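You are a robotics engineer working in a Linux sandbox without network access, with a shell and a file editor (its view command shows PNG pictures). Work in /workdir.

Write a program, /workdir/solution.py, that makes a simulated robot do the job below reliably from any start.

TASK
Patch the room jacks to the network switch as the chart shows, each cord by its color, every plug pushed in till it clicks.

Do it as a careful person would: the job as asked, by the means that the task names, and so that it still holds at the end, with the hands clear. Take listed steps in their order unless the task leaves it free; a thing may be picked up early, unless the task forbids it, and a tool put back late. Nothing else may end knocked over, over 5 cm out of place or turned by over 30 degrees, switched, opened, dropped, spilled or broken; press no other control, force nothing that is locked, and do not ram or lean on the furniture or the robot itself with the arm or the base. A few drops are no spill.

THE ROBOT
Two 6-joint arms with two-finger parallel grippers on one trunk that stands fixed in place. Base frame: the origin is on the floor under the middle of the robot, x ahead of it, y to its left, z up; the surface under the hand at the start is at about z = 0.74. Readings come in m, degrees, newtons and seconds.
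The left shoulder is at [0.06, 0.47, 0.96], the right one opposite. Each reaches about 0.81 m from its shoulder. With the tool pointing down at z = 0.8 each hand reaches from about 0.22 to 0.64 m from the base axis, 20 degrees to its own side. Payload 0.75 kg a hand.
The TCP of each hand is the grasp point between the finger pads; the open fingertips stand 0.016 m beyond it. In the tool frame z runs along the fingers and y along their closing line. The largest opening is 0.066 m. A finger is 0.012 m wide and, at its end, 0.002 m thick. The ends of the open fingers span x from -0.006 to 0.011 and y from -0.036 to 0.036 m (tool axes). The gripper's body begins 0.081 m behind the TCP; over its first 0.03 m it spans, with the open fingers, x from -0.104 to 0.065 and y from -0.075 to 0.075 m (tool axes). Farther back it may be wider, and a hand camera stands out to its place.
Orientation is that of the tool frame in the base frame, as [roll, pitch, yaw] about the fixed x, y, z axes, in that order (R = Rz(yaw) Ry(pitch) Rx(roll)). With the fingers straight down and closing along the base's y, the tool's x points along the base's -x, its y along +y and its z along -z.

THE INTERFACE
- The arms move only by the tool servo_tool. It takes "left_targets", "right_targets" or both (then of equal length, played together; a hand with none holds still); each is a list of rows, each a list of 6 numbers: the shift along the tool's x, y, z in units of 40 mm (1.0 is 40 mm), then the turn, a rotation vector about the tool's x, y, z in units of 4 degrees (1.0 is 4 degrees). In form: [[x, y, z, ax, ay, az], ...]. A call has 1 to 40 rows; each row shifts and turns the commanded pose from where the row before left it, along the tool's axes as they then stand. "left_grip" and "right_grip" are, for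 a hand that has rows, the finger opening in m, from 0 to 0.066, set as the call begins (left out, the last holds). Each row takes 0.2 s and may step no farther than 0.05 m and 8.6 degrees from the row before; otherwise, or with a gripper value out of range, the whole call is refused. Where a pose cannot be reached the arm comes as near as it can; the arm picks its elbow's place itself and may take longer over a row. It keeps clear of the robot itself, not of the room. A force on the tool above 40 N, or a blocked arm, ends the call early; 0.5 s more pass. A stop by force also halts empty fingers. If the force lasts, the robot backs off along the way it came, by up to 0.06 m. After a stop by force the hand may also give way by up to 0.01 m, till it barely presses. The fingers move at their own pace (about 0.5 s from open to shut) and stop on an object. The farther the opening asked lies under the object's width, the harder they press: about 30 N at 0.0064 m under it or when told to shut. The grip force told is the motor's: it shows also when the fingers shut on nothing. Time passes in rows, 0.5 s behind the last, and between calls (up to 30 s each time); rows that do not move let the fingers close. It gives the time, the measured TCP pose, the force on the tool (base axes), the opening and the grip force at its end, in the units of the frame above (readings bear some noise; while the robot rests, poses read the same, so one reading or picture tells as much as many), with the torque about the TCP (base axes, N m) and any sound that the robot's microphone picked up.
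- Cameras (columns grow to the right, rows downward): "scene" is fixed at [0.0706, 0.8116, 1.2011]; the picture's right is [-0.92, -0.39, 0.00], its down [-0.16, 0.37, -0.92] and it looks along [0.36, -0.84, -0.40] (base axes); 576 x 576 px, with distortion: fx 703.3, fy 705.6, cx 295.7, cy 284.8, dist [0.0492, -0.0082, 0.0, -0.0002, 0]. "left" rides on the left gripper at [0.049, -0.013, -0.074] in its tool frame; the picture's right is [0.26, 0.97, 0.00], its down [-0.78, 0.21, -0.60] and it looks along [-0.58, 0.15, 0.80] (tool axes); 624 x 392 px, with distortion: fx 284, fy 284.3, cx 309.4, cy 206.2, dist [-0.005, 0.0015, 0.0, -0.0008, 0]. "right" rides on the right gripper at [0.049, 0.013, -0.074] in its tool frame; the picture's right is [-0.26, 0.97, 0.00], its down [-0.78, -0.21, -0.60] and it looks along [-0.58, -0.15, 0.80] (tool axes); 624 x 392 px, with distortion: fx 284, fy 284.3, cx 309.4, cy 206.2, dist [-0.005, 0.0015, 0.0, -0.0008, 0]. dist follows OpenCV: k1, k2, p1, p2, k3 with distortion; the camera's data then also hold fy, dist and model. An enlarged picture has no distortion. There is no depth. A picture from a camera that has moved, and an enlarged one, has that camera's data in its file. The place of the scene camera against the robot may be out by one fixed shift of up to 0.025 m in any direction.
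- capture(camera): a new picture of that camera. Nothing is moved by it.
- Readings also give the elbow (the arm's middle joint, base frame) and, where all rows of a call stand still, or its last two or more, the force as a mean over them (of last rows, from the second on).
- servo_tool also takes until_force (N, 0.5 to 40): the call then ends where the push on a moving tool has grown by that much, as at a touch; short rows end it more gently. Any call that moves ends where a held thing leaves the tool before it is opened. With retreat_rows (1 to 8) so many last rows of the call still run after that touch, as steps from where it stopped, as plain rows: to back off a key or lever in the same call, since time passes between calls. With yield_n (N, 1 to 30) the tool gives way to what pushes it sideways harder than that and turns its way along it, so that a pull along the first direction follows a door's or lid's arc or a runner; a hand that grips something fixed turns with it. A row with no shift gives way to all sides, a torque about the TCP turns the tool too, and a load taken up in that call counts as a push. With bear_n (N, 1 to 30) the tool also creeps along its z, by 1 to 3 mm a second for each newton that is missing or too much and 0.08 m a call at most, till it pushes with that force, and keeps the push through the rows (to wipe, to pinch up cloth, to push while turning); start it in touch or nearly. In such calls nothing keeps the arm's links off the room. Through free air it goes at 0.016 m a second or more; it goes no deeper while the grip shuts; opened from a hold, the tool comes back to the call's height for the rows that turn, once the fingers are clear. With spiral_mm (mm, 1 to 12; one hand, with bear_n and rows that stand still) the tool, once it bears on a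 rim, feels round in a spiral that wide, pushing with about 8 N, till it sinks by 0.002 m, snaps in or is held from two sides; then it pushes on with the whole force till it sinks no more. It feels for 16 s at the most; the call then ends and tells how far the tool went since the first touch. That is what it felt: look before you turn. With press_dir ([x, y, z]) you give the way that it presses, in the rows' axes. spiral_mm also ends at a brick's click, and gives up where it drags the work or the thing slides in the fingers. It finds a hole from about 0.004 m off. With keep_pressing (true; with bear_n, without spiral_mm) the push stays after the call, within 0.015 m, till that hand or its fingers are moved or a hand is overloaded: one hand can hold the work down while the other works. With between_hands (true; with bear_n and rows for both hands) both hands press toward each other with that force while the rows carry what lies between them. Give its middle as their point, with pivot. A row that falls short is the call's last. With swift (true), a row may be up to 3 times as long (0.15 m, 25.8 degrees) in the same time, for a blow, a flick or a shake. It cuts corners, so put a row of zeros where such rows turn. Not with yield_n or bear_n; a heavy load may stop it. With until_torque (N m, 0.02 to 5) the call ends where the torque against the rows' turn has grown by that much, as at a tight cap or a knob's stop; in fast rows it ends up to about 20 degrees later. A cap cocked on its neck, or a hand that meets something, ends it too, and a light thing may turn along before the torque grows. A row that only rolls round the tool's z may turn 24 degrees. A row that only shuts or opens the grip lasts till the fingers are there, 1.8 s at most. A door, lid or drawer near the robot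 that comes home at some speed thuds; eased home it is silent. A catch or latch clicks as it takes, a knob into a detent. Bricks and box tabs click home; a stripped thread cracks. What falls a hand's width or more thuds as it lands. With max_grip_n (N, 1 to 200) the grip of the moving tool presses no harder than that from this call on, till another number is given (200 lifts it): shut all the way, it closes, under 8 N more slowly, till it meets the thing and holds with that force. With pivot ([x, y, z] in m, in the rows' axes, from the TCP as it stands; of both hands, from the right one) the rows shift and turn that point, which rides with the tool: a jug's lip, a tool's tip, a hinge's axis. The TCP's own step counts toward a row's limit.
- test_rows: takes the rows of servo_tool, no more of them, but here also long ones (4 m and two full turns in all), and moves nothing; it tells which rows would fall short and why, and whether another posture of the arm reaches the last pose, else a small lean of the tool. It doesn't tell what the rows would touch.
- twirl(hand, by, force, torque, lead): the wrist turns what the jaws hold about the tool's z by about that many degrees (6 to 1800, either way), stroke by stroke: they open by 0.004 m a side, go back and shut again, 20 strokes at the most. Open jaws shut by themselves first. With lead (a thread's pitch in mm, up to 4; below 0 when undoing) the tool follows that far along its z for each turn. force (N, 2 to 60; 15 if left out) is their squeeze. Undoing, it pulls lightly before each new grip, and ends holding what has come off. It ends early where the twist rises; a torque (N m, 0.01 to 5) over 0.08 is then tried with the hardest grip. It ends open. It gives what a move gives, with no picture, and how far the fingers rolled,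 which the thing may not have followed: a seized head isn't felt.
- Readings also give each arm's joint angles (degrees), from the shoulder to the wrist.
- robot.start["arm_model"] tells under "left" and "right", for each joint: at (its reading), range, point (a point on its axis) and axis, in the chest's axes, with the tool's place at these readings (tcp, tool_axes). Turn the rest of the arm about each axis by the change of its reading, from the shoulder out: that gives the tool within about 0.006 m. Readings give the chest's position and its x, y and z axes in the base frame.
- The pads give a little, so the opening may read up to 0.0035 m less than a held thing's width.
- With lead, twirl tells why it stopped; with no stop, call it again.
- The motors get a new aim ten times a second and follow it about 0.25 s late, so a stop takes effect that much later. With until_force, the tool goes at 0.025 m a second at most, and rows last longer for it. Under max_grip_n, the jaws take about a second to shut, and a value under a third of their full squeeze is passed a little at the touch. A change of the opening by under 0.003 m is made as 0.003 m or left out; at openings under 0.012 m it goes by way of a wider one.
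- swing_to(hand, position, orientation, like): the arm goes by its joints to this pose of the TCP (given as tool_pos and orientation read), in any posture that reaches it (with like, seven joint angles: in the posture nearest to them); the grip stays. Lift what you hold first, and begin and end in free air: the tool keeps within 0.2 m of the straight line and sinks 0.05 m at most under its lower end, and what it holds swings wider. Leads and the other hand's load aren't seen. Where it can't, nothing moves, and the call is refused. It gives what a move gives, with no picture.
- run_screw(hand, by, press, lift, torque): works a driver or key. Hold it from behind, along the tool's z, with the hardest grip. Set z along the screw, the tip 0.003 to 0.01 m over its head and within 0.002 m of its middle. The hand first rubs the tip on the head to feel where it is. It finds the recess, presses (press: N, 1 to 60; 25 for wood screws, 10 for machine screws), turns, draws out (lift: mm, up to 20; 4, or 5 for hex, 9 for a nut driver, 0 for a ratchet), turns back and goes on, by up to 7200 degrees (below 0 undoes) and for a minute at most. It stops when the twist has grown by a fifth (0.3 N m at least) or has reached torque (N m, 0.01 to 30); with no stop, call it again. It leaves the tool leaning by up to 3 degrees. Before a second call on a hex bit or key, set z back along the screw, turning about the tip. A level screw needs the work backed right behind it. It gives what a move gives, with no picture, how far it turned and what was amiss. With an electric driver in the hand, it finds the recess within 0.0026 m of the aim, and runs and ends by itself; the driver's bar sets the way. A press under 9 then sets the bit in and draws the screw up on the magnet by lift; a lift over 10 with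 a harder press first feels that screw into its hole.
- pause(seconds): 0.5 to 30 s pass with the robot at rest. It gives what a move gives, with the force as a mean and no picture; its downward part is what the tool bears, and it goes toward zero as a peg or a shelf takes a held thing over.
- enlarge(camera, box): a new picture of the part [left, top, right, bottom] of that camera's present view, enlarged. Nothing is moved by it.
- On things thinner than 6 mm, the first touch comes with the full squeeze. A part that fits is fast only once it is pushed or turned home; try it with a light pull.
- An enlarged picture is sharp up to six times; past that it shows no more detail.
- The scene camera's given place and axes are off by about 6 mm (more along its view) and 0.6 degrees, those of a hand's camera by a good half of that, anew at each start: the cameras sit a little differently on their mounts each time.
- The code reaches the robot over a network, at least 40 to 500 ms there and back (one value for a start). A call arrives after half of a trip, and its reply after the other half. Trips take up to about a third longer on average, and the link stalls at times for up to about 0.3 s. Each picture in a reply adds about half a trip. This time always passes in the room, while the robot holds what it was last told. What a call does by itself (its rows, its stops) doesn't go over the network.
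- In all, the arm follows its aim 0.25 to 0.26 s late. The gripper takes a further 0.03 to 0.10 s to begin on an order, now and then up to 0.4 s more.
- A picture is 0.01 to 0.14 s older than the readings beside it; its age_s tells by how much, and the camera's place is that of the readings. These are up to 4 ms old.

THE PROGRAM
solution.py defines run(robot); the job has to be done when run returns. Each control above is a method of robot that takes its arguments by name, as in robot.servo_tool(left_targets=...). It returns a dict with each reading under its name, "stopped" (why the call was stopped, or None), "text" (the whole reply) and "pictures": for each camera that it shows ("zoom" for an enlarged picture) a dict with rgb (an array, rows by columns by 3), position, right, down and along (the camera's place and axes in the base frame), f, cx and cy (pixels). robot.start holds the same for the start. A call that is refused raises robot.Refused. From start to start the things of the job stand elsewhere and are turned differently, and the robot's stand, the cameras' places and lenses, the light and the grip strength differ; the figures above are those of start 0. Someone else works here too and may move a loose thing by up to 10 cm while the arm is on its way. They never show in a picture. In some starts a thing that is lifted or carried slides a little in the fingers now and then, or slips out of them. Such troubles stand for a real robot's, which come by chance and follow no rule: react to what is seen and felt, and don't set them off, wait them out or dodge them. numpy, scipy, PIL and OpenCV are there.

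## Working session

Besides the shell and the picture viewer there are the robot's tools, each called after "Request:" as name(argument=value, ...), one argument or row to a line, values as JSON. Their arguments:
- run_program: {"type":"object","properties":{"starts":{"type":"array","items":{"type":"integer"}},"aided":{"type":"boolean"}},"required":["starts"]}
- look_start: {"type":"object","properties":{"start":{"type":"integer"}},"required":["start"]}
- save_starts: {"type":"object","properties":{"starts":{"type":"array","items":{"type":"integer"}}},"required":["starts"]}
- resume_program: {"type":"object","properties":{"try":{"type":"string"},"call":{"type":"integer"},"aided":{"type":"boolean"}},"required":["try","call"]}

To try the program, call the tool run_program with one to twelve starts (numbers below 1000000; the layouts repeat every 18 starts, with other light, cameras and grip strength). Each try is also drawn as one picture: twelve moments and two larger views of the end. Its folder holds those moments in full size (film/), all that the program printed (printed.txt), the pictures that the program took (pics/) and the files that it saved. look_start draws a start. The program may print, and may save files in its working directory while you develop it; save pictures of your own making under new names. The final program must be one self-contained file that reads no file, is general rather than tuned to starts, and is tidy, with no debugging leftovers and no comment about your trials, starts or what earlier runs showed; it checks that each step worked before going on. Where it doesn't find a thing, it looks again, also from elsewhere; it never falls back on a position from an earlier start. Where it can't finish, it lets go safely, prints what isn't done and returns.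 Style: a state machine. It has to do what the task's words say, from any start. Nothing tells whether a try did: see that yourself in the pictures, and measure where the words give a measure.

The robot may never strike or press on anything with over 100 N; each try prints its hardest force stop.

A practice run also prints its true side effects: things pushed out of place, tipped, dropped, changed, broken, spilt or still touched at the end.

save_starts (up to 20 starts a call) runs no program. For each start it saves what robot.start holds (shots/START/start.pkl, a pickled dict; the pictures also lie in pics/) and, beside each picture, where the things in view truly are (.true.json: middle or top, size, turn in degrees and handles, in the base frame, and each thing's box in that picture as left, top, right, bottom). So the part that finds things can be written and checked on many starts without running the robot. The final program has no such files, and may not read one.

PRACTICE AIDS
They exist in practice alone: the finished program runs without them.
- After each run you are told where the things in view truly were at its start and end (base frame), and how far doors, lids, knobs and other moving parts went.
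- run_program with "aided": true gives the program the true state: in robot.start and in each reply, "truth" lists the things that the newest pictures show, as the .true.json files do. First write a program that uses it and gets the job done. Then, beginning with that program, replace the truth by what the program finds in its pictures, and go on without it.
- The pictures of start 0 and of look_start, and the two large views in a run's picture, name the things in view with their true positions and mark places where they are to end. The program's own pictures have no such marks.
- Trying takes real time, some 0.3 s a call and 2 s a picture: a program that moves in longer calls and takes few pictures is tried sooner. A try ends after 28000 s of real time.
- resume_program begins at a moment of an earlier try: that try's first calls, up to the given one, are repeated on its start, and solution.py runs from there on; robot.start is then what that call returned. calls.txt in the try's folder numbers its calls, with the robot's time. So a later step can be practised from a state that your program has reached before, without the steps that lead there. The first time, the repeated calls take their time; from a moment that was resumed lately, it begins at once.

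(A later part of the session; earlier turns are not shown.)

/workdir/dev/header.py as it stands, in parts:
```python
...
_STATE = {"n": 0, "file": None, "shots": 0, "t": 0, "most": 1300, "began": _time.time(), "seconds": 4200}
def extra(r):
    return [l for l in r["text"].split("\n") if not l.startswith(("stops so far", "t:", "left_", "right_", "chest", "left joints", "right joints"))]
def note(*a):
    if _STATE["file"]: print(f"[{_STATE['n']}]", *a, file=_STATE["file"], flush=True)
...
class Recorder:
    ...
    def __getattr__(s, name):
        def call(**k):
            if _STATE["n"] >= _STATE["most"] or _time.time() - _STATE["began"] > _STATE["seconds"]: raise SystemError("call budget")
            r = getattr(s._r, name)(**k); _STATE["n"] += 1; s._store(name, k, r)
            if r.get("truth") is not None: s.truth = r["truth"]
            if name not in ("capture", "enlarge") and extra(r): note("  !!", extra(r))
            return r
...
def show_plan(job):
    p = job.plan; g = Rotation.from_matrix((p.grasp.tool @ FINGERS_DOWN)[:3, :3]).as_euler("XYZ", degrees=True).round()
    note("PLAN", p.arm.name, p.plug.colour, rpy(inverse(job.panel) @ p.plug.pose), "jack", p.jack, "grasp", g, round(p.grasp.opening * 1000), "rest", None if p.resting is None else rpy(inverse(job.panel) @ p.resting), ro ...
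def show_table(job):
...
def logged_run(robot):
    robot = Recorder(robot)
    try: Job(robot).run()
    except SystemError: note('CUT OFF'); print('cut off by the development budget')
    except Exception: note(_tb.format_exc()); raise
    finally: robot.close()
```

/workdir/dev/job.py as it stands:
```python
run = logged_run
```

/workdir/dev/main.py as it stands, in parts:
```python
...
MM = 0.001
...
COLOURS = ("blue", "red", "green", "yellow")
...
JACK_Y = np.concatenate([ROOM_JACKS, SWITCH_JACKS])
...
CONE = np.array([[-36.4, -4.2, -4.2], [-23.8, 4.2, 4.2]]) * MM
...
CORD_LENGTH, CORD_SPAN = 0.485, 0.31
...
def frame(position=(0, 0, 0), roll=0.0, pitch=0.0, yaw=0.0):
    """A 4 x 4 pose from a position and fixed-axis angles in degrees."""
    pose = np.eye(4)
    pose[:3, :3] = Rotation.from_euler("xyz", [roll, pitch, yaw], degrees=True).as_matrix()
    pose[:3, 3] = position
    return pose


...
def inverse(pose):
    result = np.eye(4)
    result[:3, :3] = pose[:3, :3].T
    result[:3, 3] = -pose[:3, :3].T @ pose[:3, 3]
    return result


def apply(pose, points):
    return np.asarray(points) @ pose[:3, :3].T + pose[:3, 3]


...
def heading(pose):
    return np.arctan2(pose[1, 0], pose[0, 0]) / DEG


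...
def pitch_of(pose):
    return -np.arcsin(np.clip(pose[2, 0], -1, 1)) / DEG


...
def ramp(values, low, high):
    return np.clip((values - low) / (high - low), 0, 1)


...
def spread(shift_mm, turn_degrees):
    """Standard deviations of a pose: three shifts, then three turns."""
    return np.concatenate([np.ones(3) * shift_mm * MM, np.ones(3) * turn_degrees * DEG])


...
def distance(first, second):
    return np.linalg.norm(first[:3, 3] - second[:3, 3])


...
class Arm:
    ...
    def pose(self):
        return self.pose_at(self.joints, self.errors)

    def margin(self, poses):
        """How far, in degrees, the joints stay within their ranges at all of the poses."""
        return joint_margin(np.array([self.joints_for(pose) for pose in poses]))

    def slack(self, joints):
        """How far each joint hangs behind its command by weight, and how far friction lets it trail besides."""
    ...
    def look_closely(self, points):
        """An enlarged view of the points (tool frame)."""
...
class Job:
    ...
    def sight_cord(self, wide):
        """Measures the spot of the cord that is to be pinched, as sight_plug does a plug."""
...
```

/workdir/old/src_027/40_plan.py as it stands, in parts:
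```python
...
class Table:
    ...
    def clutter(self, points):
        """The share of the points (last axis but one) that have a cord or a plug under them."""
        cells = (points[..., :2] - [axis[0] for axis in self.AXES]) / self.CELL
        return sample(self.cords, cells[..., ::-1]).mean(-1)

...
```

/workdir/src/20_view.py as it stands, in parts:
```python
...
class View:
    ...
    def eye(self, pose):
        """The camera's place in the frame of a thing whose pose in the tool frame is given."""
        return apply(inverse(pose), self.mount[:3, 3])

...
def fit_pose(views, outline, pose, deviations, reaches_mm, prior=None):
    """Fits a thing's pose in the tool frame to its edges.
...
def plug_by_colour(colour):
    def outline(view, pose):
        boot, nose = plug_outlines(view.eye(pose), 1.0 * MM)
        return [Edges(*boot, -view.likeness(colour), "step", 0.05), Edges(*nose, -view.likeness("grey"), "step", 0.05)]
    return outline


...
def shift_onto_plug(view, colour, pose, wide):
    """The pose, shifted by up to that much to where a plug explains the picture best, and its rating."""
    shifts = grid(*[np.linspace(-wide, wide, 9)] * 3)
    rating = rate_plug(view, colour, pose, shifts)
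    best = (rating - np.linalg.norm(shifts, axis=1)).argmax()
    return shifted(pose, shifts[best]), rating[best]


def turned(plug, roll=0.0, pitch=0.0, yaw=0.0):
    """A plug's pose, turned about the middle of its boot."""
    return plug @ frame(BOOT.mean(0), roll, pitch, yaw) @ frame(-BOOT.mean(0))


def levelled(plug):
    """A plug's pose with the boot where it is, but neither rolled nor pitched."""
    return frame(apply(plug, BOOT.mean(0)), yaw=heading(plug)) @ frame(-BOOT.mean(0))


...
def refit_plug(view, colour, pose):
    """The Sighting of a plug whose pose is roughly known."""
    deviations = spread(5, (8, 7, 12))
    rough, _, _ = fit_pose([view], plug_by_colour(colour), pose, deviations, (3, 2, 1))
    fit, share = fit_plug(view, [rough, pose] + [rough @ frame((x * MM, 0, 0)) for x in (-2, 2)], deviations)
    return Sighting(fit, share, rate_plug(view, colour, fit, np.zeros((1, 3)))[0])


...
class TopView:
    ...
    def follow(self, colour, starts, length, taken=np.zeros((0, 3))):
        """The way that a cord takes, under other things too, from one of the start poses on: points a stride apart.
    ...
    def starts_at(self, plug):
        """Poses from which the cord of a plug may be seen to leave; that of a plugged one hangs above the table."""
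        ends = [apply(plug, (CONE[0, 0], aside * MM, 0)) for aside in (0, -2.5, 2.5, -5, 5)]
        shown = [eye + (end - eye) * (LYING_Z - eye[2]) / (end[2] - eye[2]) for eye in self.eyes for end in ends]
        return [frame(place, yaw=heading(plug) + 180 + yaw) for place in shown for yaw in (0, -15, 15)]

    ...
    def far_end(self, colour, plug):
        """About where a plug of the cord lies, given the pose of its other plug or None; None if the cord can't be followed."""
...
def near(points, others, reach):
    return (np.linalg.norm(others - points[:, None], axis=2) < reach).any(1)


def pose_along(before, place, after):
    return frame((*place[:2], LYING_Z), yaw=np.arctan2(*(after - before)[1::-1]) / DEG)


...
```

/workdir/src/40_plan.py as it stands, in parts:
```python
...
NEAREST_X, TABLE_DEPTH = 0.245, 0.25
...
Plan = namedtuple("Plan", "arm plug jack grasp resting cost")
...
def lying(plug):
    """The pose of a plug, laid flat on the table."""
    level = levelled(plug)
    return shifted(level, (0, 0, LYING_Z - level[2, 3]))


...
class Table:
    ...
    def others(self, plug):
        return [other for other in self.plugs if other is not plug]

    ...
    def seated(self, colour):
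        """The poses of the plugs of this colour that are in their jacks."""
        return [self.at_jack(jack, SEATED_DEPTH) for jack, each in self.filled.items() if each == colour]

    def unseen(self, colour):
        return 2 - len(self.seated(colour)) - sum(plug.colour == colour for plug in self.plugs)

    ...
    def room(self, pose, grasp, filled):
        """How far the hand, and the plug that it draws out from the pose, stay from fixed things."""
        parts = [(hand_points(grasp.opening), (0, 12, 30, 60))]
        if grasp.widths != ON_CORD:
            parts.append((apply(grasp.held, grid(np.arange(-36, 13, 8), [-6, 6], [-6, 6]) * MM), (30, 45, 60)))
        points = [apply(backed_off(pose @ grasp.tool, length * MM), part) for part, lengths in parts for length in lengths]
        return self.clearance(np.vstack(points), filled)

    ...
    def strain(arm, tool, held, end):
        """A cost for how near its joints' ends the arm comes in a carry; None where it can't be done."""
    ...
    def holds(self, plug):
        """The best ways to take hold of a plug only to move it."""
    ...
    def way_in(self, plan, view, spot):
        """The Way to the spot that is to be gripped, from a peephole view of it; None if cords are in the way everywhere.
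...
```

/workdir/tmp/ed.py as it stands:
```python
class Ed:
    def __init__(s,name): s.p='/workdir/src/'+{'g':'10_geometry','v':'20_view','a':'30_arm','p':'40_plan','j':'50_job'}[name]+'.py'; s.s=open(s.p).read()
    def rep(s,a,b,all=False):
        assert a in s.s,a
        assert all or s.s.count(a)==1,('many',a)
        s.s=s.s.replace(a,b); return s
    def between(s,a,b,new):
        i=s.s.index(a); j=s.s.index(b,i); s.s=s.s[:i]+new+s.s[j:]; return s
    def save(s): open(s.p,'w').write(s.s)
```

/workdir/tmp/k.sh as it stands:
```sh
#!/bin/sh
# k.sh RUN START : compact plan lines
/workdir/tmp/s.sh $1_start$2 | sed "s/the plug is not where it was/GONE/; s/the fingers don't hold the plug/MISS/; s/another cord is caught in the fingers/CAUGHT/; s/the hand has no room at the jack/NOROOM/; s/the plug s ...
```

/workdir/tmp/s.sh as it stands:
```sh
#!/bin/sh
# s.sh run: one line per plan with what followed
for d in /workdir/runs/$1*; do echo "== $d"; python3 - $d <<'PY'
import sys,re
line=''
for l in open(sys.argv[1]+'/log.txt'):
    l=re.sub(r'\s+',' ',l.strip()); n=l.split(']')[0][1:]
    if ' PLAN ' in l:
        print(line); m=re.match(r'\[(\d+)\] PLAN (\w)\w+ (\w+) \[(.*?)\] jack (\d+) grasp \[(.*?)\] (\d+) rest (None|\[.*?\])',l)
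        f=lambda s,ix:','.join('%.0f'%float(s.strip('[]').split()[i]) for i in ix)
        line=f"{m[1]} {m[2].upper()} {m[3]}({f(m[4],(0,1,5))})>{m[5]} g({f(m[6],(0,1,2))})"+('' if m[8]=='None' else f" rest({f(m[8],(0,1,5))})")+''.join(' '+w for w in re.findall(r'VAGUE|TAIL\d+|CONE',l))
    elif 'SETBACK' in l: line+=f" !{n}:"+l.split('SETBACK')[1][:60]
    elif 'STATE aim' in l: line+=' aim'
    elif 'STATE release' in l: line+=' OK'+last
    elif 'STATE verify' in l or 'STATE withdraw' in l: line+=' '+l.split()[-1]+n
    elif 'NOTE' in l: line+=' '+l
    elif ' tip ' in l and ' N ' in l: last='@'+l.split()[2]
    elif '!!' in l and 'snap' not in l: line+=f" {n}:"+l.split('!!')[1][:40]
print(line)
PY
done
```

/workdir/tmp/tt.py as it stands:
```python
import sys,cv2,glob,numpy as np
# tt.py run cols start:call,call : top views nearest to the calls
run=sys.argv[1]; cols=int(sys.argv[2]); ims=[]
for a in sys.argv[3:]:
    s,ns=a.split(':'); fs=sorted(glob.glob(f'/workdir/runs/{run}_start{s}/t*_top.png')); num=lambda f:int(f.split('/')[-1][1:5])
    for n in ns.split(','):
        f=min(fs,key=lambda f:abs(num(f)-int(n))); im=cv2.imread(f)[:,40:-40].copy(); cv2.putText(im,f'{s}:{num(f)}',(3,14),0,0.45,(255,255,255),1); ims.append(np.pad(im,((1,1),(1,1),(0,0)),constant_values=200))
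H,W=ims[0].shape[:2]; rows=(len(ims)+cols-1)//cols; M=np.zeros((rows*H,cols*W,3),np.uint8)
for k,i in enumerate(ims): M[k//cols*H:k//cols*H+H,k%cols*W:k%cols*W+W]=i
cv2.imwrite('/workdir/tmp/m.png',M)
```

View /workdir/tmp/m.png

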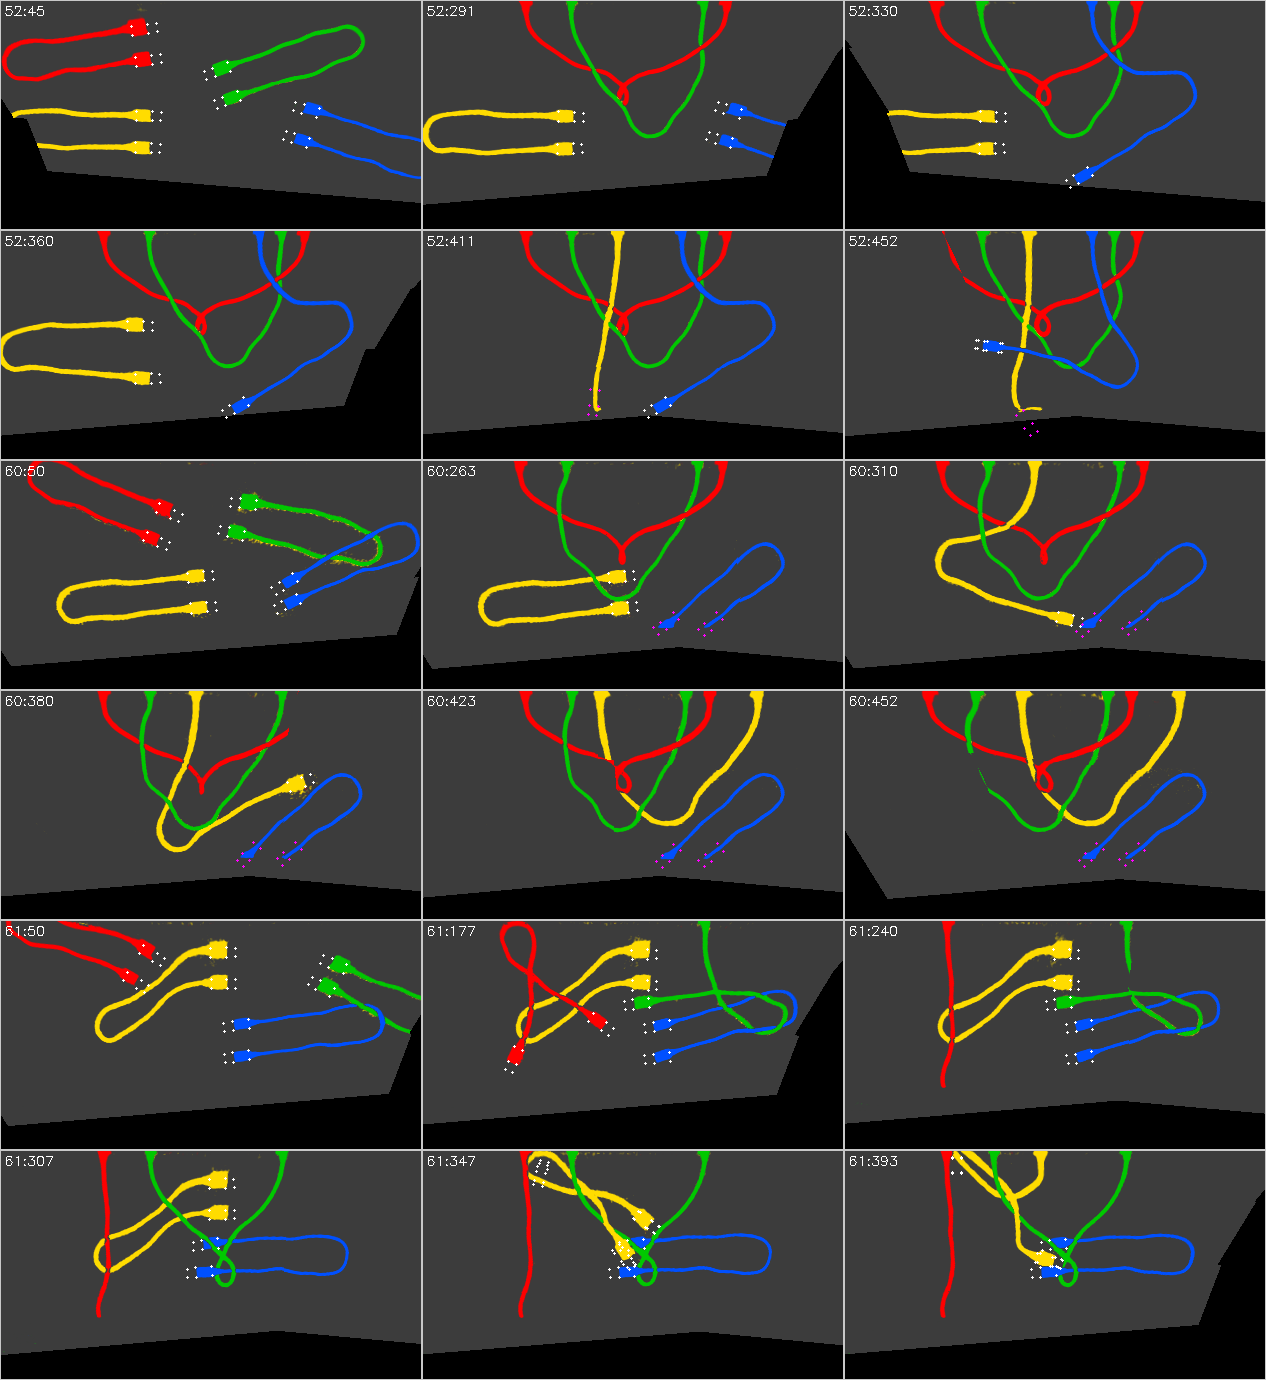

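```bash
cd /workdir; for s in 54 57; do echo "== $s"; tmp/k.sh 031 $s | cut -c1-1900; done; python3 tmp/tt.py 031 3 54:411,493,560,650,718,800 57:222,300,372,450,520,593 61:433,491,555,609,661,787; pgrep -af corpus.py
```

```text
== 54
== /workdir/runs/031_start54||58 L g(-32,-94,61)>7 g(-22,-18,0) OK@16|94 L g(-23,-50,16)>3 g(16,-38,0) !106: take MISS|116 L g(-13,-20,25)>3 g(-8,-32,0) OK@12|153 L r(-59,88,-53)>1 g(0,-18,0) !167: carry NOROOM|181 L r(-91,182,-45)>1 g(-8,-25,0) OK@12|216 L r(-55,64,-23)>8 g(0,-38,0) OK@12|260 R b(-164,-58,114)>6 g(0,-32,0) (-115,0,90)|287 L b(-142,-5,115)>6 g(0,0,180) (-100,20,90) CONE|323 L b(-113,19,100)>6 g(0,-11,-159) (-160,120,100) TAIL43|372 L b(-170,119,126)>6 g(13,18,180) (-100,160,101)|411 L b(-119,148,109)>6 g(0,-25,0) OK@16|462 L y(-174,20,-82)>5 g(0,0,0) (-115,-20,-82) VAGUE TAIL48|493 L y(-113,-29,-83)>5 g(0,-25,0) OK@12|538 L y(-237,-37,-104)>10 g(-13,-18,0) (-160,-180,-78)|569 R y(-154,-178,-79)>10 g(0,-25,0) OK@12|608 L b(-237,-60,-176)>0 g(25,0,180) (-205,60,-176) CONE|635 L b(-203,64,163)>0 g(0,0,180) (-145,220,113) CONE|637 L b(-204,65,164)>0 g(-25,0,180) (-190,120,88) CONE|666 L b(-236,66,159)>0 g(25,0,180) (-115,160,109) CONE|668 L b(-236,69,158)>0 g(0,0,-177) (-130,160,108) TAIL48|694 L b(-141,145,115)>0 g(25,0,180) (-115,200,90) CONE|718 L b(-121,184,100)>0 g(0,-16,15) (-145,180,100) TAIL41 !720: peek GONE|727 L b(-120,184,100)>0 g(0,-15,-165) (-145,180,100) TAIL43 !729: peek GONE|736 L b(-120,186,100)>0 g(0,-15,12) (-145,180,100) TAIL57 !738: peek GONE|745 L b(-121,184,100)>0 g(-40,0,180) (-160,180,75) CONE|747 L b(-123,186,101)>0 g(25,0,180) (-115,240,101) CONE|771 L b(-110,230,96)>0 g(0,-11,15) (-130,220,96) TAIL41 !773: peek GONE|780 L b(-109,231,96)>0 g(0,-10,-165) (-130,220,96) TAIL43 !782: peek GONE|789 L b(-109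,230,96)>0 g(0,-10,12) (-130,220,96) TAIL56 !791: peek GONE|798 L b(-109,230,96)>0 g(16,-6,17) (-130,220,96) TAIL41 !800: peek GONE|807 L b(-110,230,96)>0 g(-5,9,15) (-130,220,71) TAIL43|834 L b(-144,215,102)>0 g(0,0,9) (-160,180,102) TAIL48 846: FSTOP !846: take MISS|857 L b(-144,215,102)>0 g(25,0,180) (-100,200,102) CONE|882 L b
== 57
== /workdir/runs/031_start57||55 L r(-52,82,-54)>1 g(0,-25,0) OK@12|97 L r(-101,59,-52)>8 g(0,-38,0) 121: FSTOP |138 L g(-77,-8,92)>7 g(-8,-18,0) 162: FSTOP |176 L g(-122,-9,88)>3 g(0,-18,0) OK@12|222 L y(-145,20,-93)>5 g(0,-25,0) OK@16|273 L y(-214,33,-89)>10 g(0,-32,0) (-145,-240,-64)|311 R y(-140,-238,-74)>10 g(0,-32,0) OK@12|355 L b(-242,37,147)>6 g(28,-25,0) 372: REACH !372: carry CUT|388 L b(-215,9,149)>6 g(28,-25,0) !402: carry BADHOLD 403: REACH !404: lay_back CUT 406: ['left hand out of reach, approached as !406: recover the left arm's move was cut short 408: ['left hand out of reach, approached as !408: recover the left arm's move was cut short|415 L b(-205,31,140)>6 g(0,18,180) (-190,80,90)|417 L b(-207,31,140)>6 g(0,0,180) (-190,80,90) CONE !429: take MISS|440 L b(-216,41,141)>6 g(-13,18,180) (-100,180,116)|469 L b(-93,171,82)>6 g(-16,-38,0) !480: take MISS|490 L b(-93,171,82)>6 g(-16,-25,0) !501: take MISS|513 L b(-94,171,82)>6 g(0,0,0) (-130,140,82) CONE|539 L b(-143,140,82)>6 g(0,0,10) (-175,100,82) TAIL48 !552: take MISS|564 L b(-121,144,82)>6 g(0,0,12) (-160,120,82) TAIL120|593 L b(-158,115,83)>6 g(25,0,180) (-145,180,83) CONE|620 L b(-140,158,86)>6 g(25,0,180) (-160,180,86) CONE|647 L b(-151,164,92)>6 g(0,0,0) (-175,140,92) TAIL49|673 L b(-170,141,95)>6 g(0,0,4) (-190,100,95) TAIL48|700 L b(-195,96,98)>6 g(-25,0,180) (-190,160,98) CONE|727 L b(-184,152,100)>6 g(0,0,0) (-205,120,100) CONE|753 L b(-210,112,102)>6 g(25,0,180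) (-175,100,102) CONE|755 L b(-213,113,107)>6 g(0,0,3) (-175,100,82) TAIL48|783 L b(-178,102,92)>6 g(36,-18,0) !796: take MISS|810 L b(-78,-94,-30)>6 g(0,-41,-7) (-115,-120,-56) TAIL33 !824: lay_down CAUGHT 825: FSTOP |870 L b(-208,96,107)>6 g(0,0,-177) (-115,40,57) TAIL48|907 L b(-122,62,58)>6 g(0,-8,11) (-100,40,58) TAIL54 !921: take MISS 922: FSTOP |941 L b(-155,80,80)>6 g(0,0,9) (-115,40,56) VAGUE TAIL96 951: REACH !951: approach
```

View /workdir/tmp/m.png

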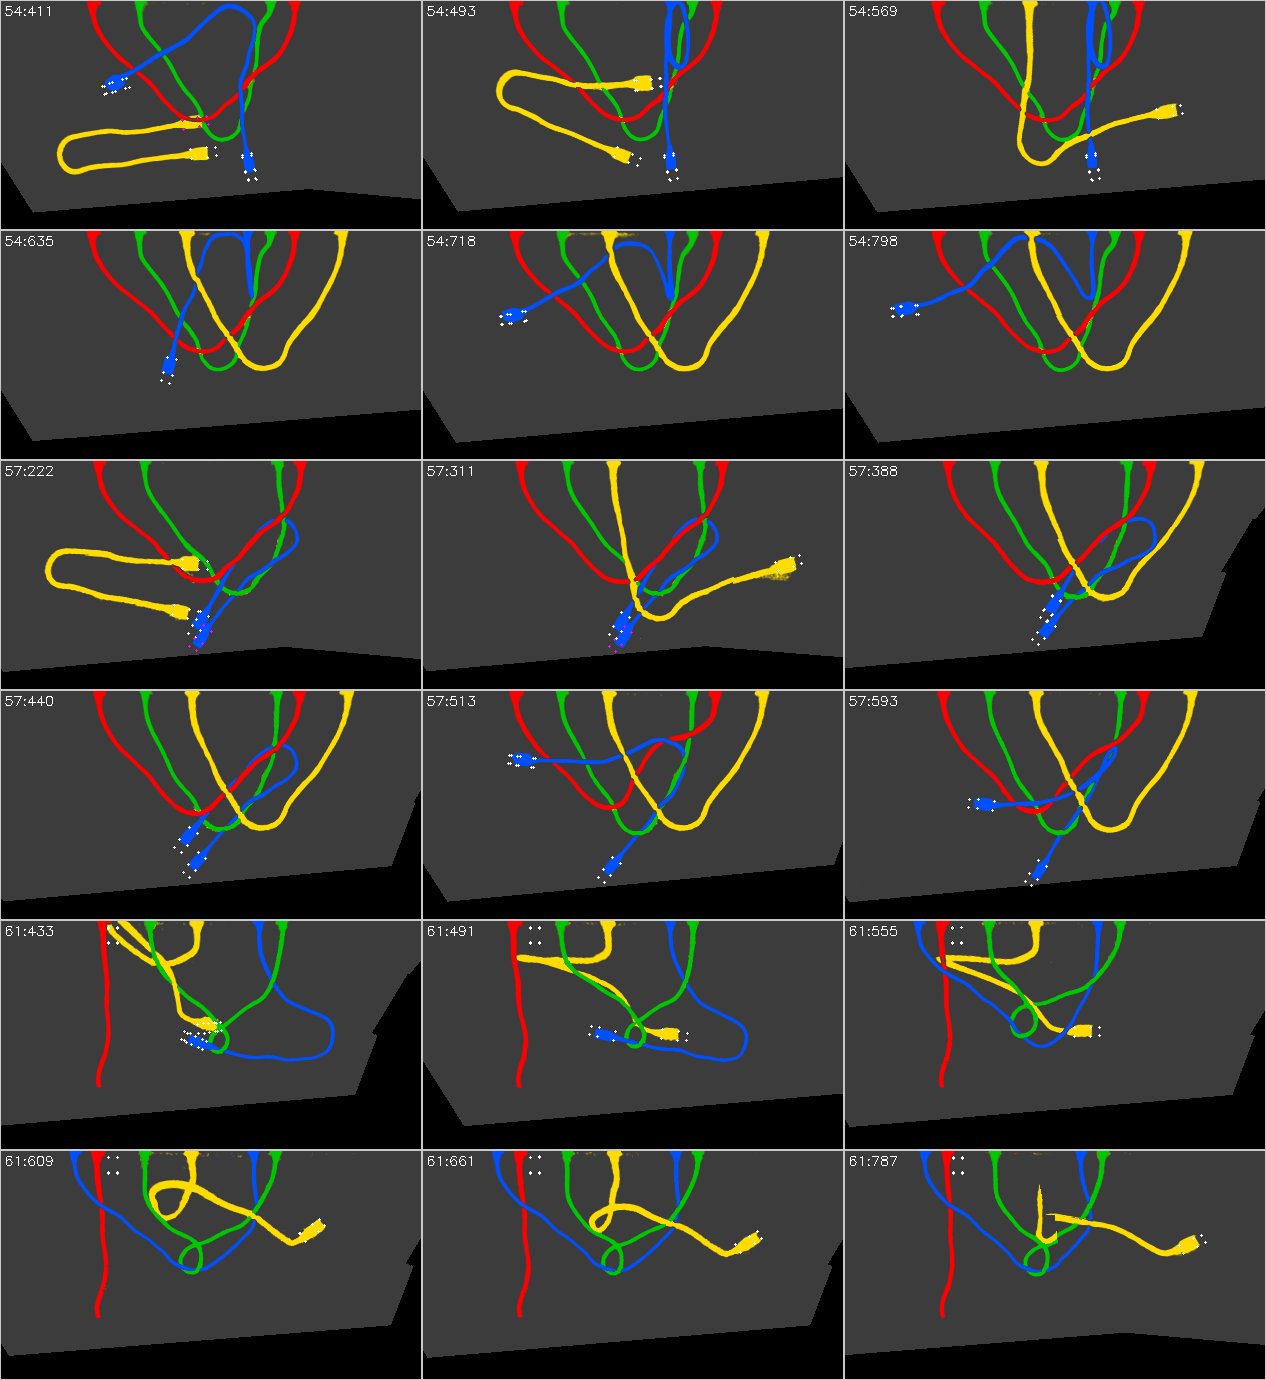

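```bash
cd /workdir; cat tmp/rel.py | head -40; python3 tmp/rel.py 2>&1 | grep -E "031:(54|57|61)" | cut -c1-150
```

```text
import sys,re,glob,pickle,numpy as np
sys.path.insert(0,'/workdir/dev')
import main as M
rows=[]
for d in sorted(glob.glob('/workdir/runs/02[6-9]_*')+glob.glob('/workdir/runs/03*')):
    try: L=open(d+'/log.txt').read().split('\n'); log=pickle.load(open(d+'/log.pkl','rb'))
    except Exception as e: continue
    tabs=[(n,o) for n,k,name,o in log if k=='keep' and name=='table']
    plan=None
    for l in L:
        l=re.sub(r'\s+',' ',l.strip())
        if ' PLAN ' in l:
            m=re.match(r'\[(\d+)\] PLAN (\w)\w+ (\w+) \[(.*?)\] jack (\d+) grasp \[(.*?)\] (\d+) rest (None|\[.*?\])',l)
            plan=(m,l) if m and m[8]!='None' else None; laid=False
        elif 'STATE lay_down' in l: laid=True
        elif 'SETBACK' in l: plan=None
        elif 'STATE survey' in l and plan and laid:
            m,ll=plan; plan=None; n=int(l.split(']')[0][1:])
            t=next((o for k,o in tabs if k>=n),None); t0=[o for k,o in tabs if k<=int(m[1])]
            if t is None or not t0: continue
            f=lambda s:np.array([float(x) for x in s.strip('[]').split()])
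            a,r=f(m[4]),f(m[8]); col=m[3]
            ps=[(M.rpy(M.inverse(t[0])@p[1]),(list(p)+[0])[2]) for p in t[2] if p[0]==col and (len(p)<4 or p[3])]
            p0=[(M.rpy(M.inverse(t0[-1][0])@p[1]),(list(p)+[0])[2]) for p in t0[-1][2] if p[0]==col]
            if not ps or not p0: continue
            q,roll=min(ps,key=lambda p:np.linalg.norm(p[0][:2]-r[:2])); r0=min(p0,key=lambda p:np.linalg.norm(p[0][:2]-a[:2]))[1]
            seated=sum(c==col for c in (t[1].values() if isinstance(t[1],dict) else []))
            kind='TAIL' if 'TAIL' in ll else 'CONE' if 'CONE' in ll else 'BOOT'
            rows.append((kind,seated,d.split('/')[-1].replace('_start',':'),m[1],col[0],a[[0,1,5]],r[[0,1,5]],q[[0,1,5]],r0,roll,f(m[6])))
pickle.dump(rows,open('/workdir/tmp/rel.pkl','wb'))
for k in ('BOOT','CONE'):
  for r in sorted((r for r in rows if r[0]==k),key=lambda r:(r[1],abs(M.wrap(r[6][2]-r[5][2])))):
    i=lambda v:','.join('%d'%x for x in v)
    print(r[0][0],r[1],r[2],r[3],r[4],i(r[5]),'>',i(r[6]),'err',i(np.r_[r[7][:2]-r[6][:2],M.wrap(r[7][2]-r[6][2])]),'roll %d>%d'%(r[8],r[9]),'g%d'%r[10][0])
B 0 031:61 50 g -52,-179,66 > -100,-120,66 err -6,-1,10 roll -2>0 g0
B 0 031:61 121 r -45,84,-120 > -115,200,-120 err -21,4,-70 roll 0>2 g13
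B 0 031:54 260 b -164,-58,114 > -115,0,89 err -26,-5,25 roll 0>0 g0
B 0 031:54 372 b -169,118,125 > -100,160,100 err -18,-12,8 roll 1>0 g13
B 0 031:57 440 b -216,40,141 > -100,180,116 err 6,-8,-34 roll 0>-41 g-13
B 1 031:54 538 y -237,-36,-103 > -160,-180,-78 err 6,2,0 roll 0>0 g-13
B 1 031:57 273 y -214,32,-89 > -145,-240,-64 err 4,1,-9 roll 0>0 g0
C 0 031:57 513 b -93,171,81 > -130,140,81 err -13,0,0 roll -41>90 g0
C 0 031:57 593 b -158,115,83 > -145,180,83 err 4,-22,2 roll 60>89 g25
C 0 031:57 620 b -140,157,85 > -160,180,85 err 8,-16,6 roll 89>89 g25
C 0 031:57 700 b -195,95,97 > -190,160,97 err 6,-7,2 roll -122>-48 g-25
C 0 031:57 727 b -183,152,100 > -205,120,100 err -4,-7,2 roll -48>79 g0
C 0 031:57 1084 b -135,47,59 > -100,40,59 err 0,10,-10 roll 179>-179 g25
C 0 031:61 307 y -37,-23,-89 > -130,40,-89 err -22,-30,-52 roll 0>-26 g15
C 0 031:54 287 b -141,-5,115 > -100,20,90 err -13,-1,10 roll 0>91 g0
C 1 031:54 608 b -237,-59,-176 > -205,60,-176 err 2,4,-20 roll 68>1 g25
C 1 031:54 747 b -123,185,101 > -115,240,101 err 5,-10,-5 roll -179>138 g25
C 1 031:54 857 b -143,215,102 > -100,200,102 err 0,-11,-5 roll 149>-179 g25
C 1 031:61 969 y -70,-178,-45 > -130,-240,-45 err 7,61,-17 roll 87>69 g25
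C 1 031:61 1021 y -107,-184,-64 > -130,-240,-64 err 2,40,-11 roll 54>45 g0
C 1 031:54 694 b -141,144,115 > -115,200,90 err -5,-16,9 roll 131>-179 g25
C 1 031:61 891 y -132,-197,-71 > -115,-240,-46 err 36,45,-6 roll 51>81 g0
C 1 031:61 609 y -104,-157,-52 > -115,-180,-2 err -14,-2,-53 roll 89>89 g25
C 1 031:61 719 y -105,-218,-56 > -160,-220,-106 err 20,24,38 roll 89>85 g25
C 1 031:54 637 b -203,64,163 > -190,120,88 err -46,-54,70 roll 1>178 g-25
```

```bash
cd /workdir; grep -h " plug " runs/031_start*/log.txt | grep -v "sight\|STATE\|SETBACK\|PLAN" | sed 's/[][]/ /g' | awk '$2=="plug" && $4>-45 && $6>-25 {print $1,$3,$4,$5,$6,$7,$8,$9,$10,$11}' | awk '$9+$10>1.2' | head -30
```

```text
317 yellow 9.5 28. -4. 12.4 -29.7 -5.5 0.56 0.81
412 yellow -21. 22.1 23.5 106.1 -1.3 3. 0.43 0.84
516 red -2.4 143.3 4.6 -89.7 -0.3 -0.9 0.66 0.85
562 red -9.4 135.3 16.5 69.2 -40.8 -33.6 0.6 0.78
610 yellow 6.3 26.5 -2.7 6.8 -26.9 -3.3 0.68 0.9
811 red 3.8 146.1 -0.4 -3.6 -17.5 -8.6 0.56 0.83
845 red 3.1 147.9 -3.9 -1.1 7.6 6.6 0.71 0.55
173 red -2.8 143.8 6. 4.9 -4.1 -1.6 0.72 0.85
204 red -0.5 143.9 2.8 87.6 -7.5 -4.6 0.7 0.89
279 red -6.8 136.5 14.4 -117.8 -33.3 -23.9 0.58 0.8
280 yellow 3.2 26. -1.1 -1.3 -9. -2.1 0.74 0.91
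319 yellow -1.1 24.9 4.3 1.4 -6.9 -1.3 0.7 0.89
350 yellow 5.1 26.5 -1.6 3.5 -20.7 -1.5 0.65 0.89
381 yellow -0. 26. 1.1 -0.2 -3.6 -1.2 0.69 0.88
432 yellow 1. 25.7 1. 1.3 -3.8 -1.2 0.86 0.89
436 yellow 1.3 25.3 -0.1 83.6 -8.4 -2.4 0.61 0.83
439 yellow 0.5 25.7 0.4 -178.9 -4. -1. 0.74 0.85
447 yellow 1.4 25.8 0.1 -179.8 -5.2 0.4 0.75 0.86
451 yellow 5.8 24.5 -1.6 73.6 -31.7 2.2 0.58 0.84
493 yellow 0.2 25.5 1.4 1.6 -3.3 -0.8 0.83 0.87
499 yellow 0.3 25.5 1.1 -178.7 -3.6 -0.8 0.77 0.85
509 yellow 0.5 25.5 0.3 -179.1 -3.4 -0.6 0.75 0.85
513 yellow 2.8 25.9 -0.6 1.1 -14.4 0.5 0.73 0.87
537 yellow 0.4 25.7 1.2 0.9 -3.9 -0.5 0.81 0.9
540 yellow 4.3 27.3 -4.8 -175.4 -5.2 0.4 0.7 0.87
586 yellow 1.2 25.9 0.3 1.3 -3.6 -0. 0.84 0.89
589 yellow -0.9 24.6 4.1 -176.7 -7.2 -1.4 0.72 0.85
598 yellow 0.8 25.5 1. -179.8 -7.3 0.8 0.77 0.85
605 yellow 0.6 25.5 0.5 -179. -3.8 0. 0.77 0.85
643 yellow 3.5 26.2 -2.6 -176.9 -5.8 0.5 0.74 0.85
```

```bash
cd /workdir/tmp; cat > e40.py <<'EOF'
from ed import Ed
j=Ed('j')
j.rep('''            if (rating > 0.45 and share > 0.5 and rating + share > 1.2
                    and all(distance(plug.pose, other) > 12 * MM for other in [each.pose for each in known + found] + self.table.seated(colour))):
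''','''            if (rating > 0.45 and share > 0.5 and rating + share > 1.2
                    and all(distance(plug.pose, other.pose) > 12 * MM for other in known + found)
                    and all(distance(plug.pose, other) > 30 * MM for other in self.table.seated(colour))):
''')
j.rep('''else refit_plug(view, colour, shift_onto_plug(view, colour, expected, wide)[0]))''','''else refit_plug(view, colour, shift_onto_plug(view, colour, expected, wide)[0], pitch=1.5))''')
j.rep('''            self.way = table.way_in(plan, arm.look_closely(around), self.spot)
''','''            self.way = table.way_in(plan, arm.look_closely(around), self.spot)
''')
j.rep('''            around = apply(inverse(arm.pose) @ self.spot, corners''','''            if not pinching:
                self.seen = turned(levelled(self.seen), plug.roll, pitch_of(plug.pose))
            around = apply(inverse(arm.pose) @ self.spot, corners''')
j.rep("self.sight_cord(8 * MM) if pinching","self.sight_cord(22 * MM) if pinching")
j.rep('''            except (Setback, self.robot.Refused) as setback:
                note("SETBACK", state.__name__, setback)  #D
''','''            except Exception as setback:
                note("SETBACK", state.__name__, setback, "" if isinstance(setback, Setback) else "CRASH " + _tb.format_exc())  #D
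''')
j.rep('''    def run(self):
        state = self.find_panel
''','''    def run(self):
        """Whatever goes wrong in a state, a refused call too, is a setback to recover from."""
        state = self.find_panel
''')
j.save()
v=Ed('v')
v.rep('''def refit_plug(view, colour, pose):
    """The Sighting of a plug whose pose is roughly known."""
    deviations = spread(5, (8, 7, 12))
    rough, _, _ = fit_pose([view], plug_by_colour(colour), pose, deviations, (3, 2, 1))
''','''def refit_plug(view, colour, pose, pitch=7.0):
    """The Sighting of a plug whose pose is roughly known, and its pitch to within so many degrees."""
    deviations = spread(5, (8, pitch, 12))
    rough, _, _ = fit_pose([view], plug_by_colour(colour), pose, deviations, (3, 2, 1))
''')
v.between('    def far_end(self, colour, plug):','\n\ndef near(','''    def far_end(self, colour, plug):
        """About where a plug of the cord lies, given the pose of its other plug or None, and the length of cord up to there.
        A cord that hangs over the table's edge ends there. None if the cord can't be followed."""
        if plug is None:
            shown = self.places[(self.colours[..., COLOURS.index(colour)] > 0.7) & (abs(self.AXES[1]) < 0.35)]
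            starts = [frame(place, yaw=yaw) for place in shown[::len(shown) // 12 + 1] for yaw in range(0, 360, 15)]
        else:
            starts = self.starts_at(plug)
        way = self.follow(colour, starts, CORD_LENGTH) if starts else np.zeros((0, 3))
        note("  far end", colour, len(way))  #D
        inside = apply(inverse(self.panel), way)[:, 0] + TABLE_DEPTH
        way = way[:np.argmax(np.append(inside, -1) < 0)]
        hanging = len(way) > 12 and inside[len(way) - 1] < 30 * MM
        if len(way) * self.STRIDE < CORD_LENGTH * (0.15 if plug is None or hanging else 0.5):
            return None
        return pose_along(*way[-9:-6]) @ frame((-CONE[0, 0], 0, 0)), CORD_LENGTH if plug is None else (len(way) - 3) * self.STRIDE
''')
v.rep('''        self.origin = panel @ frame((self.AXES[0][0], self.AXES[1][0], 0))
''','''        self.panel, self.origin = panel, panel @ frame((self.AXES[0][0], self.AXES[1][0], 0))
''')
v.save()
g=Ed('g')
g.rep("CORD_LENGTH, CORD_SPAN = 0.485, 0.31","CORD_LENGTH = 0.48")
g.rep("SEATED_DEPTH = 11.8 * MM\n","SEATED_DEPTH = 11.8 * MM\nTABLE_DEPTH = 0.25\n")
g.save()
p=Ed('p')
p.rep("NEAREST_X, TABLE_DEPTH = 0.245, 0.25","NEAREST_X, FARTHEST_Y = 0.245, 0.35")
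p.rep('''# A plug's pose leaves out its roll. One that isn't sure has only been inferred from the run of its cord.
Plug = namedtuple("Plug", "colour pose roll sure", defaults=(0.0, True))''','''# A plug's pose leaves out its roll. One that isn't sure has only been inferred from the run of so much of its cord.
Plug = namedtuple("Plug", "colour pose roll sure length", defaults=(0.0, True, CORD_LENGTH))''')
p.between("        for _ in range(self.unseen(colour)):\n            known.append","        return found",'''        for _ in range(self.unseen(colour)):
            end = self.top.far_end(colour, found[-1].pose if found else known[-1])
            if end:
                found.append(Plug(colour, end[0], sure=False, length=end[1]))
''')
p.rep("distance(spot, anchor) < CORD_SPAN - 0.6 * distance(spot, resting) for anchor in self.seated(plug.colour))","distance(spot, anchor) < 0.65 * (plug.length - distance(spot, resting)) for anchor in self.seated(plug.colour))")
p.rep('''            able = ((extra, arm, grasp) for extra, arm, grasp in holds if self.can_lay(arm, plug, grasp, resting)
                    and self.room(resting, grasp._replace(tool=inverse(grasp.held), opening=36 * MM), self.filled) > 4 * MM)
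''','''            able = ((extra, arm, grasp) for extra, arm, grasp in holds if self.slack(plug, grasp, resting) and self.can_lay(arm, grasp, resting))
''')
p.between("    def can_lay(self, arm, plug, grasp, resting):","    def relay(self",'''    def slack(self, plug, grasp, resting):
        """Whether the cord is long enough for the resting place, without pulling at its other plug."""
        spot = resting @ inverse(grasp.held)
        return all(distance(spot, anchor) < 0.65 * (plug.length - distance(spot, resting)) for anchor in self.seated(plug.colour))

    def can_lay(self, arm, grasp, resting):
        """Whether the arm reaches the resting place, with the hand over the table and room to open it."""
        tool = resting @ inverse(grasp.held)
        return (apply(inverse(self.panel), tool[:3, 3])[0] > 20 * MM - TABLE_DEPTH and arm.margin([tool]) > 5
                and self.room(resting, grasp._replace(tool=inverse(grasp.held), opening=36 * MM), self.filled) > 4 * MM)

    def pull(self, plug, jack, holds):
        """The best plan to pull a cord nearly taut, away from its other plug and along the panel, or None.
        That undoes a loop which keeps the plug rolled, and hauls in an end that hangs over the table's edge."""
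        anchors = self.seated(plug.colour) + [other.pose for other in self.others(plug) if other.colour == plug.colour]
        options = []
        for anchor, (extra, arm, grasp) in itertools.product(anchors, holds):
            root, span = apply(lying(anchor), (CONE[0, 0], 0, 0)), TAUT * (plug.length - distance(grasp.spot, np.eye(4)))
            for yaw in np.outer((1, -1), np.arange(75, 131, 6)).ravel():
                spot = frame(root, yaw=heading(self.panel) + yaw) @ frame((span, 0, 0))
                x, y, _ = apply(inverse(self.panel), spot[:3, 3])
                resting = lying(spot @ inverse(grasp.spot))
                if x < -60 * MM and abs(y) < FARTHEST_Y and spot[0, 3] > NEAREST_X:
                    cost = extra - 25 * x + 10 * abs(y - JACK_Y[jack]) + self.vanity(plug, jack, resting[None, :3, 3]).sum()
                    options.append(Plan(arm, plug, jack, grasp, resting, cost))
        for plan in sorted(options, key=lambda plan: plan.cost):
            if (self.can_lay(plan.arm, plan.grasp, plan.resting)
                    and self.strain(plan.arm, plug.pose @ plan.grasp.tool, plan.grasp.held, plan.resting) is not None):
                return plan
        return None

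''')
p.rep('''    def resting_places(self, plug, jack):''','''    def vanity(self, plug, jack, places):
        """A cost for each place, for how near it is to those where this jack's plug was laid in vain."""
        vain = [plan.resting for plan in self.tried if plan.jack == jack and plan.resting is not None
                and distance(plan.plug.pose, plug.pose) > 20 * MM]
        return sum((4 * ramp(np.linalg.norm(places - pose[:3, 3], axis=1), 0.12, 0.03) for pose in vain), 0 * places[:, 0])

    def resting_places(self, plug, jack):''')
p.rep('''        vain = [plan.resting for plan in self.tried if plan.jack == jack and plan.resting is not None
                and distance(plan.plug.pose, plug.pose) > 20 * MM]
        costs = (12''','''        costs = (12''')
p.rep('''places)[:, 0])
                 + sum(4 * ramp(np.linalg.norm(places - pose[:3, 3], axis=1), 0.12, 0.03) for pose in vain))
''','''places)[:, 0]) + self.vanity(plug, jack, places))
''')
p.rep("EASY_REACH = 0.52\n","EASY_REACH = 0.52\nTAUT = 0.8\n")
p.rep('''                relay = self.relay(plug, jack, self.holds(plug))
''','''                holds, hanging = self.holds(plug), not plug.sure and apply(inverse(self.panel), plug.pose[:3, 3])[0] < 50 * MM - TABLE_DEPTH
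                relay = (hanging or abs(plug.roll) > 45) and self.pull(plug, jack, holds) or self.relay(plug, jack, holds)
''')
p.rep('''            cost = along / (25 * MM) + (along / (70 * MM)) ** 2 + 30 * self.top.clutter(apply(pose, surroundings), plug.colour)
''','''            cost = (along / (25 * MM) + (along / (70 * MM)) ** 2 + 30 * self.top.clutter(apply(pose, surroundings), plug.colour)
                    + 8 * ramp(apply(inverse(self.panel), pose[:3, 3])[0] + TABLE_DEPTH, 40 * MM, 0))
''')
p.save()
EOF
python3 e40.py; cd ..; sed -i 's/raise SystemError("call budget")/raise Budget()/; s/except SystemError: note/except Budget: note/' dev/header.py; sed -i 's/^def extra(r):/class Budget(BaseException): pass\ndef extra(r):/' dev/header.py; sed -i 's/"" if p.plug.sure else "VAGUE"/("" if p.plug.sure else "VAGUE") + (f" ROLL{p.plug.roll:.0f}" if abs(p.plug.roll) > 20 else "")/' dev/header.py; ./build.sh dev/job.py; python3 -c "import solution"; grep -n "def inferred" -A10 src/40_plan.py; cat tmp/s.sh; cat dev/dbg.py | head -30; ls tmp/corpus
```

```text
184:    def inferred(self, colour):
185-        """The plugs of this colour that haven't been seen, as far as their cord leads to them."""
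186-        known, found = self.seated(colour) + [plug.pose for plug in self.plugs if plug.colour == colour] or [None], []
187-        for _ in range(self.unseen(colour)):
188-            end = self.top.far_end(colour, found[-1].pose if found else known[-1])
189-            if end:
190-                found.append(Plug(colour, end[0], sure=False, length=end[1]))
191-        return found
192-
193-    # ---- costs
194-
#!/bin/sh
# s.sh run: one line per plan with what followed
for d in /workdir/runs/$1*; do echo "== $d"; python3 - $d <<'PY'
import sys,re
line=''
for l in open(sys.argv[1]+'/log.txt'):
    l=re.sub(r'\s+',' ',l.strip()); n=l.split(']')[0][1:]
    if ' PLAN ' in l:
        print(line); m=re.match(r'\[(\d+)\] PLAN (\w)\w+ (\w+) \[(.*?)\] jack (\d+) grasp \[(.*?)\] (\d+) rest (None|\[.*?\])',l)
        f=lambda s,ix:','.join('%.0f'%float(s.strip('[]').split()[i]) for i in ix)
        line=f"{m[1]} {m[2].upper()} {m[3]}({f(m[4],(0,1,5))})>{m[5]} g({f(m[6],(0,1,2))})"+('' if m[8]=='None' else f" rest({f(m[8],(0,1,5))})")+''.join(' '+w for w in re.findall(r'VAGUE|TAIL\d+|CONE',l))
    elif 'SETBACK' in l: line+=f" !{n}:"+l.split('SETBACK')[1][:60]
    elif 'STATE aim' in l: line+=' aim'
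    elif 'STATE release' in l: line+=' OK'+last
    elif 'STATE verify' in l or 'STATE withdraw' in l: line+=' '+l.split()[-1]+n
    elif 'NOTE' in l: line+=' '+l
    elif ' tip ' in l and ' N ' in l: last='@'+l.split()[2]
    elif '!!' in l and 'snap' not in l: line+=f" {n}:"+l.split('!!')[1][:40]
print(line)
PY
done
import sys; sys.path.insert(0,'/workdir/dev')
from main import *; import pickle,time
np.set_printoptions(precision=2,suppress=True,linewidth=170)
def vec(T): return to_vector(T)/spread(1,1)
def rpy(T): return np.r_[T[:3,3]*1000,Rotation.from_matrix(T[:3,:3]).as_euler('xyz',degrees=True)]
def toolof(r,h): return frame(r[h+'_tool_pos'],*r[h+'_orientation'])
def draw(v,items,gamma=0.7,mask=False):
    im=(255*(v.rgb[...,::-1]/255.)**gamma).astype(np.uint8).copy()
    if mask: im[v.clear<.5,0]=120
    for P,col in items:
        for p in v.project(P): cv2.circle(im,tuple(p.round().astype(int)),1 if v.focal>500 else 0,col,-1)
    return im[::-1,::-1].copy()
def mont(ims,cols=3,out='/workdir/tmp/m.png',scale=1):
    if scale!=1: ims=[cv2.resize(i,None,fx=scale,fy=scale,interpolation=cv2.INTER_AREA) for i in ims]
    H=max(i.shape[0] for i in ims);W=max(i.shape[1] for i in ims); rows=(len(ims)+cols-1)//cols
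    M=np.zeros((rows*H,cols*W,3),np.uint8)
    for k,i in enumerate(ims): M[k//cols*H:k//cols*H+i.shape[0],k%cols*W:k%cols*W+i.shape[1]]=i
    cv2.imwrite(out,M)
027_start34.pkl
027_start35.pkl
027_start36.pkl
027_start37.pkl
027_start38.pkl
027_start39.pkl
027_start40.pkl
027_start41.pkl
027_start42.pkl
027_start43.pkl
027_start44.pkl
027_start45.pkl
030_start46.pkl
030_start47.pkl
030_start48.pkl
030_start49.pkl
031_start50.pkl
031_start54.pkl
031_start55.pkl
031_start57.pkl
031_start58.pkl
031_start61.pkl
```

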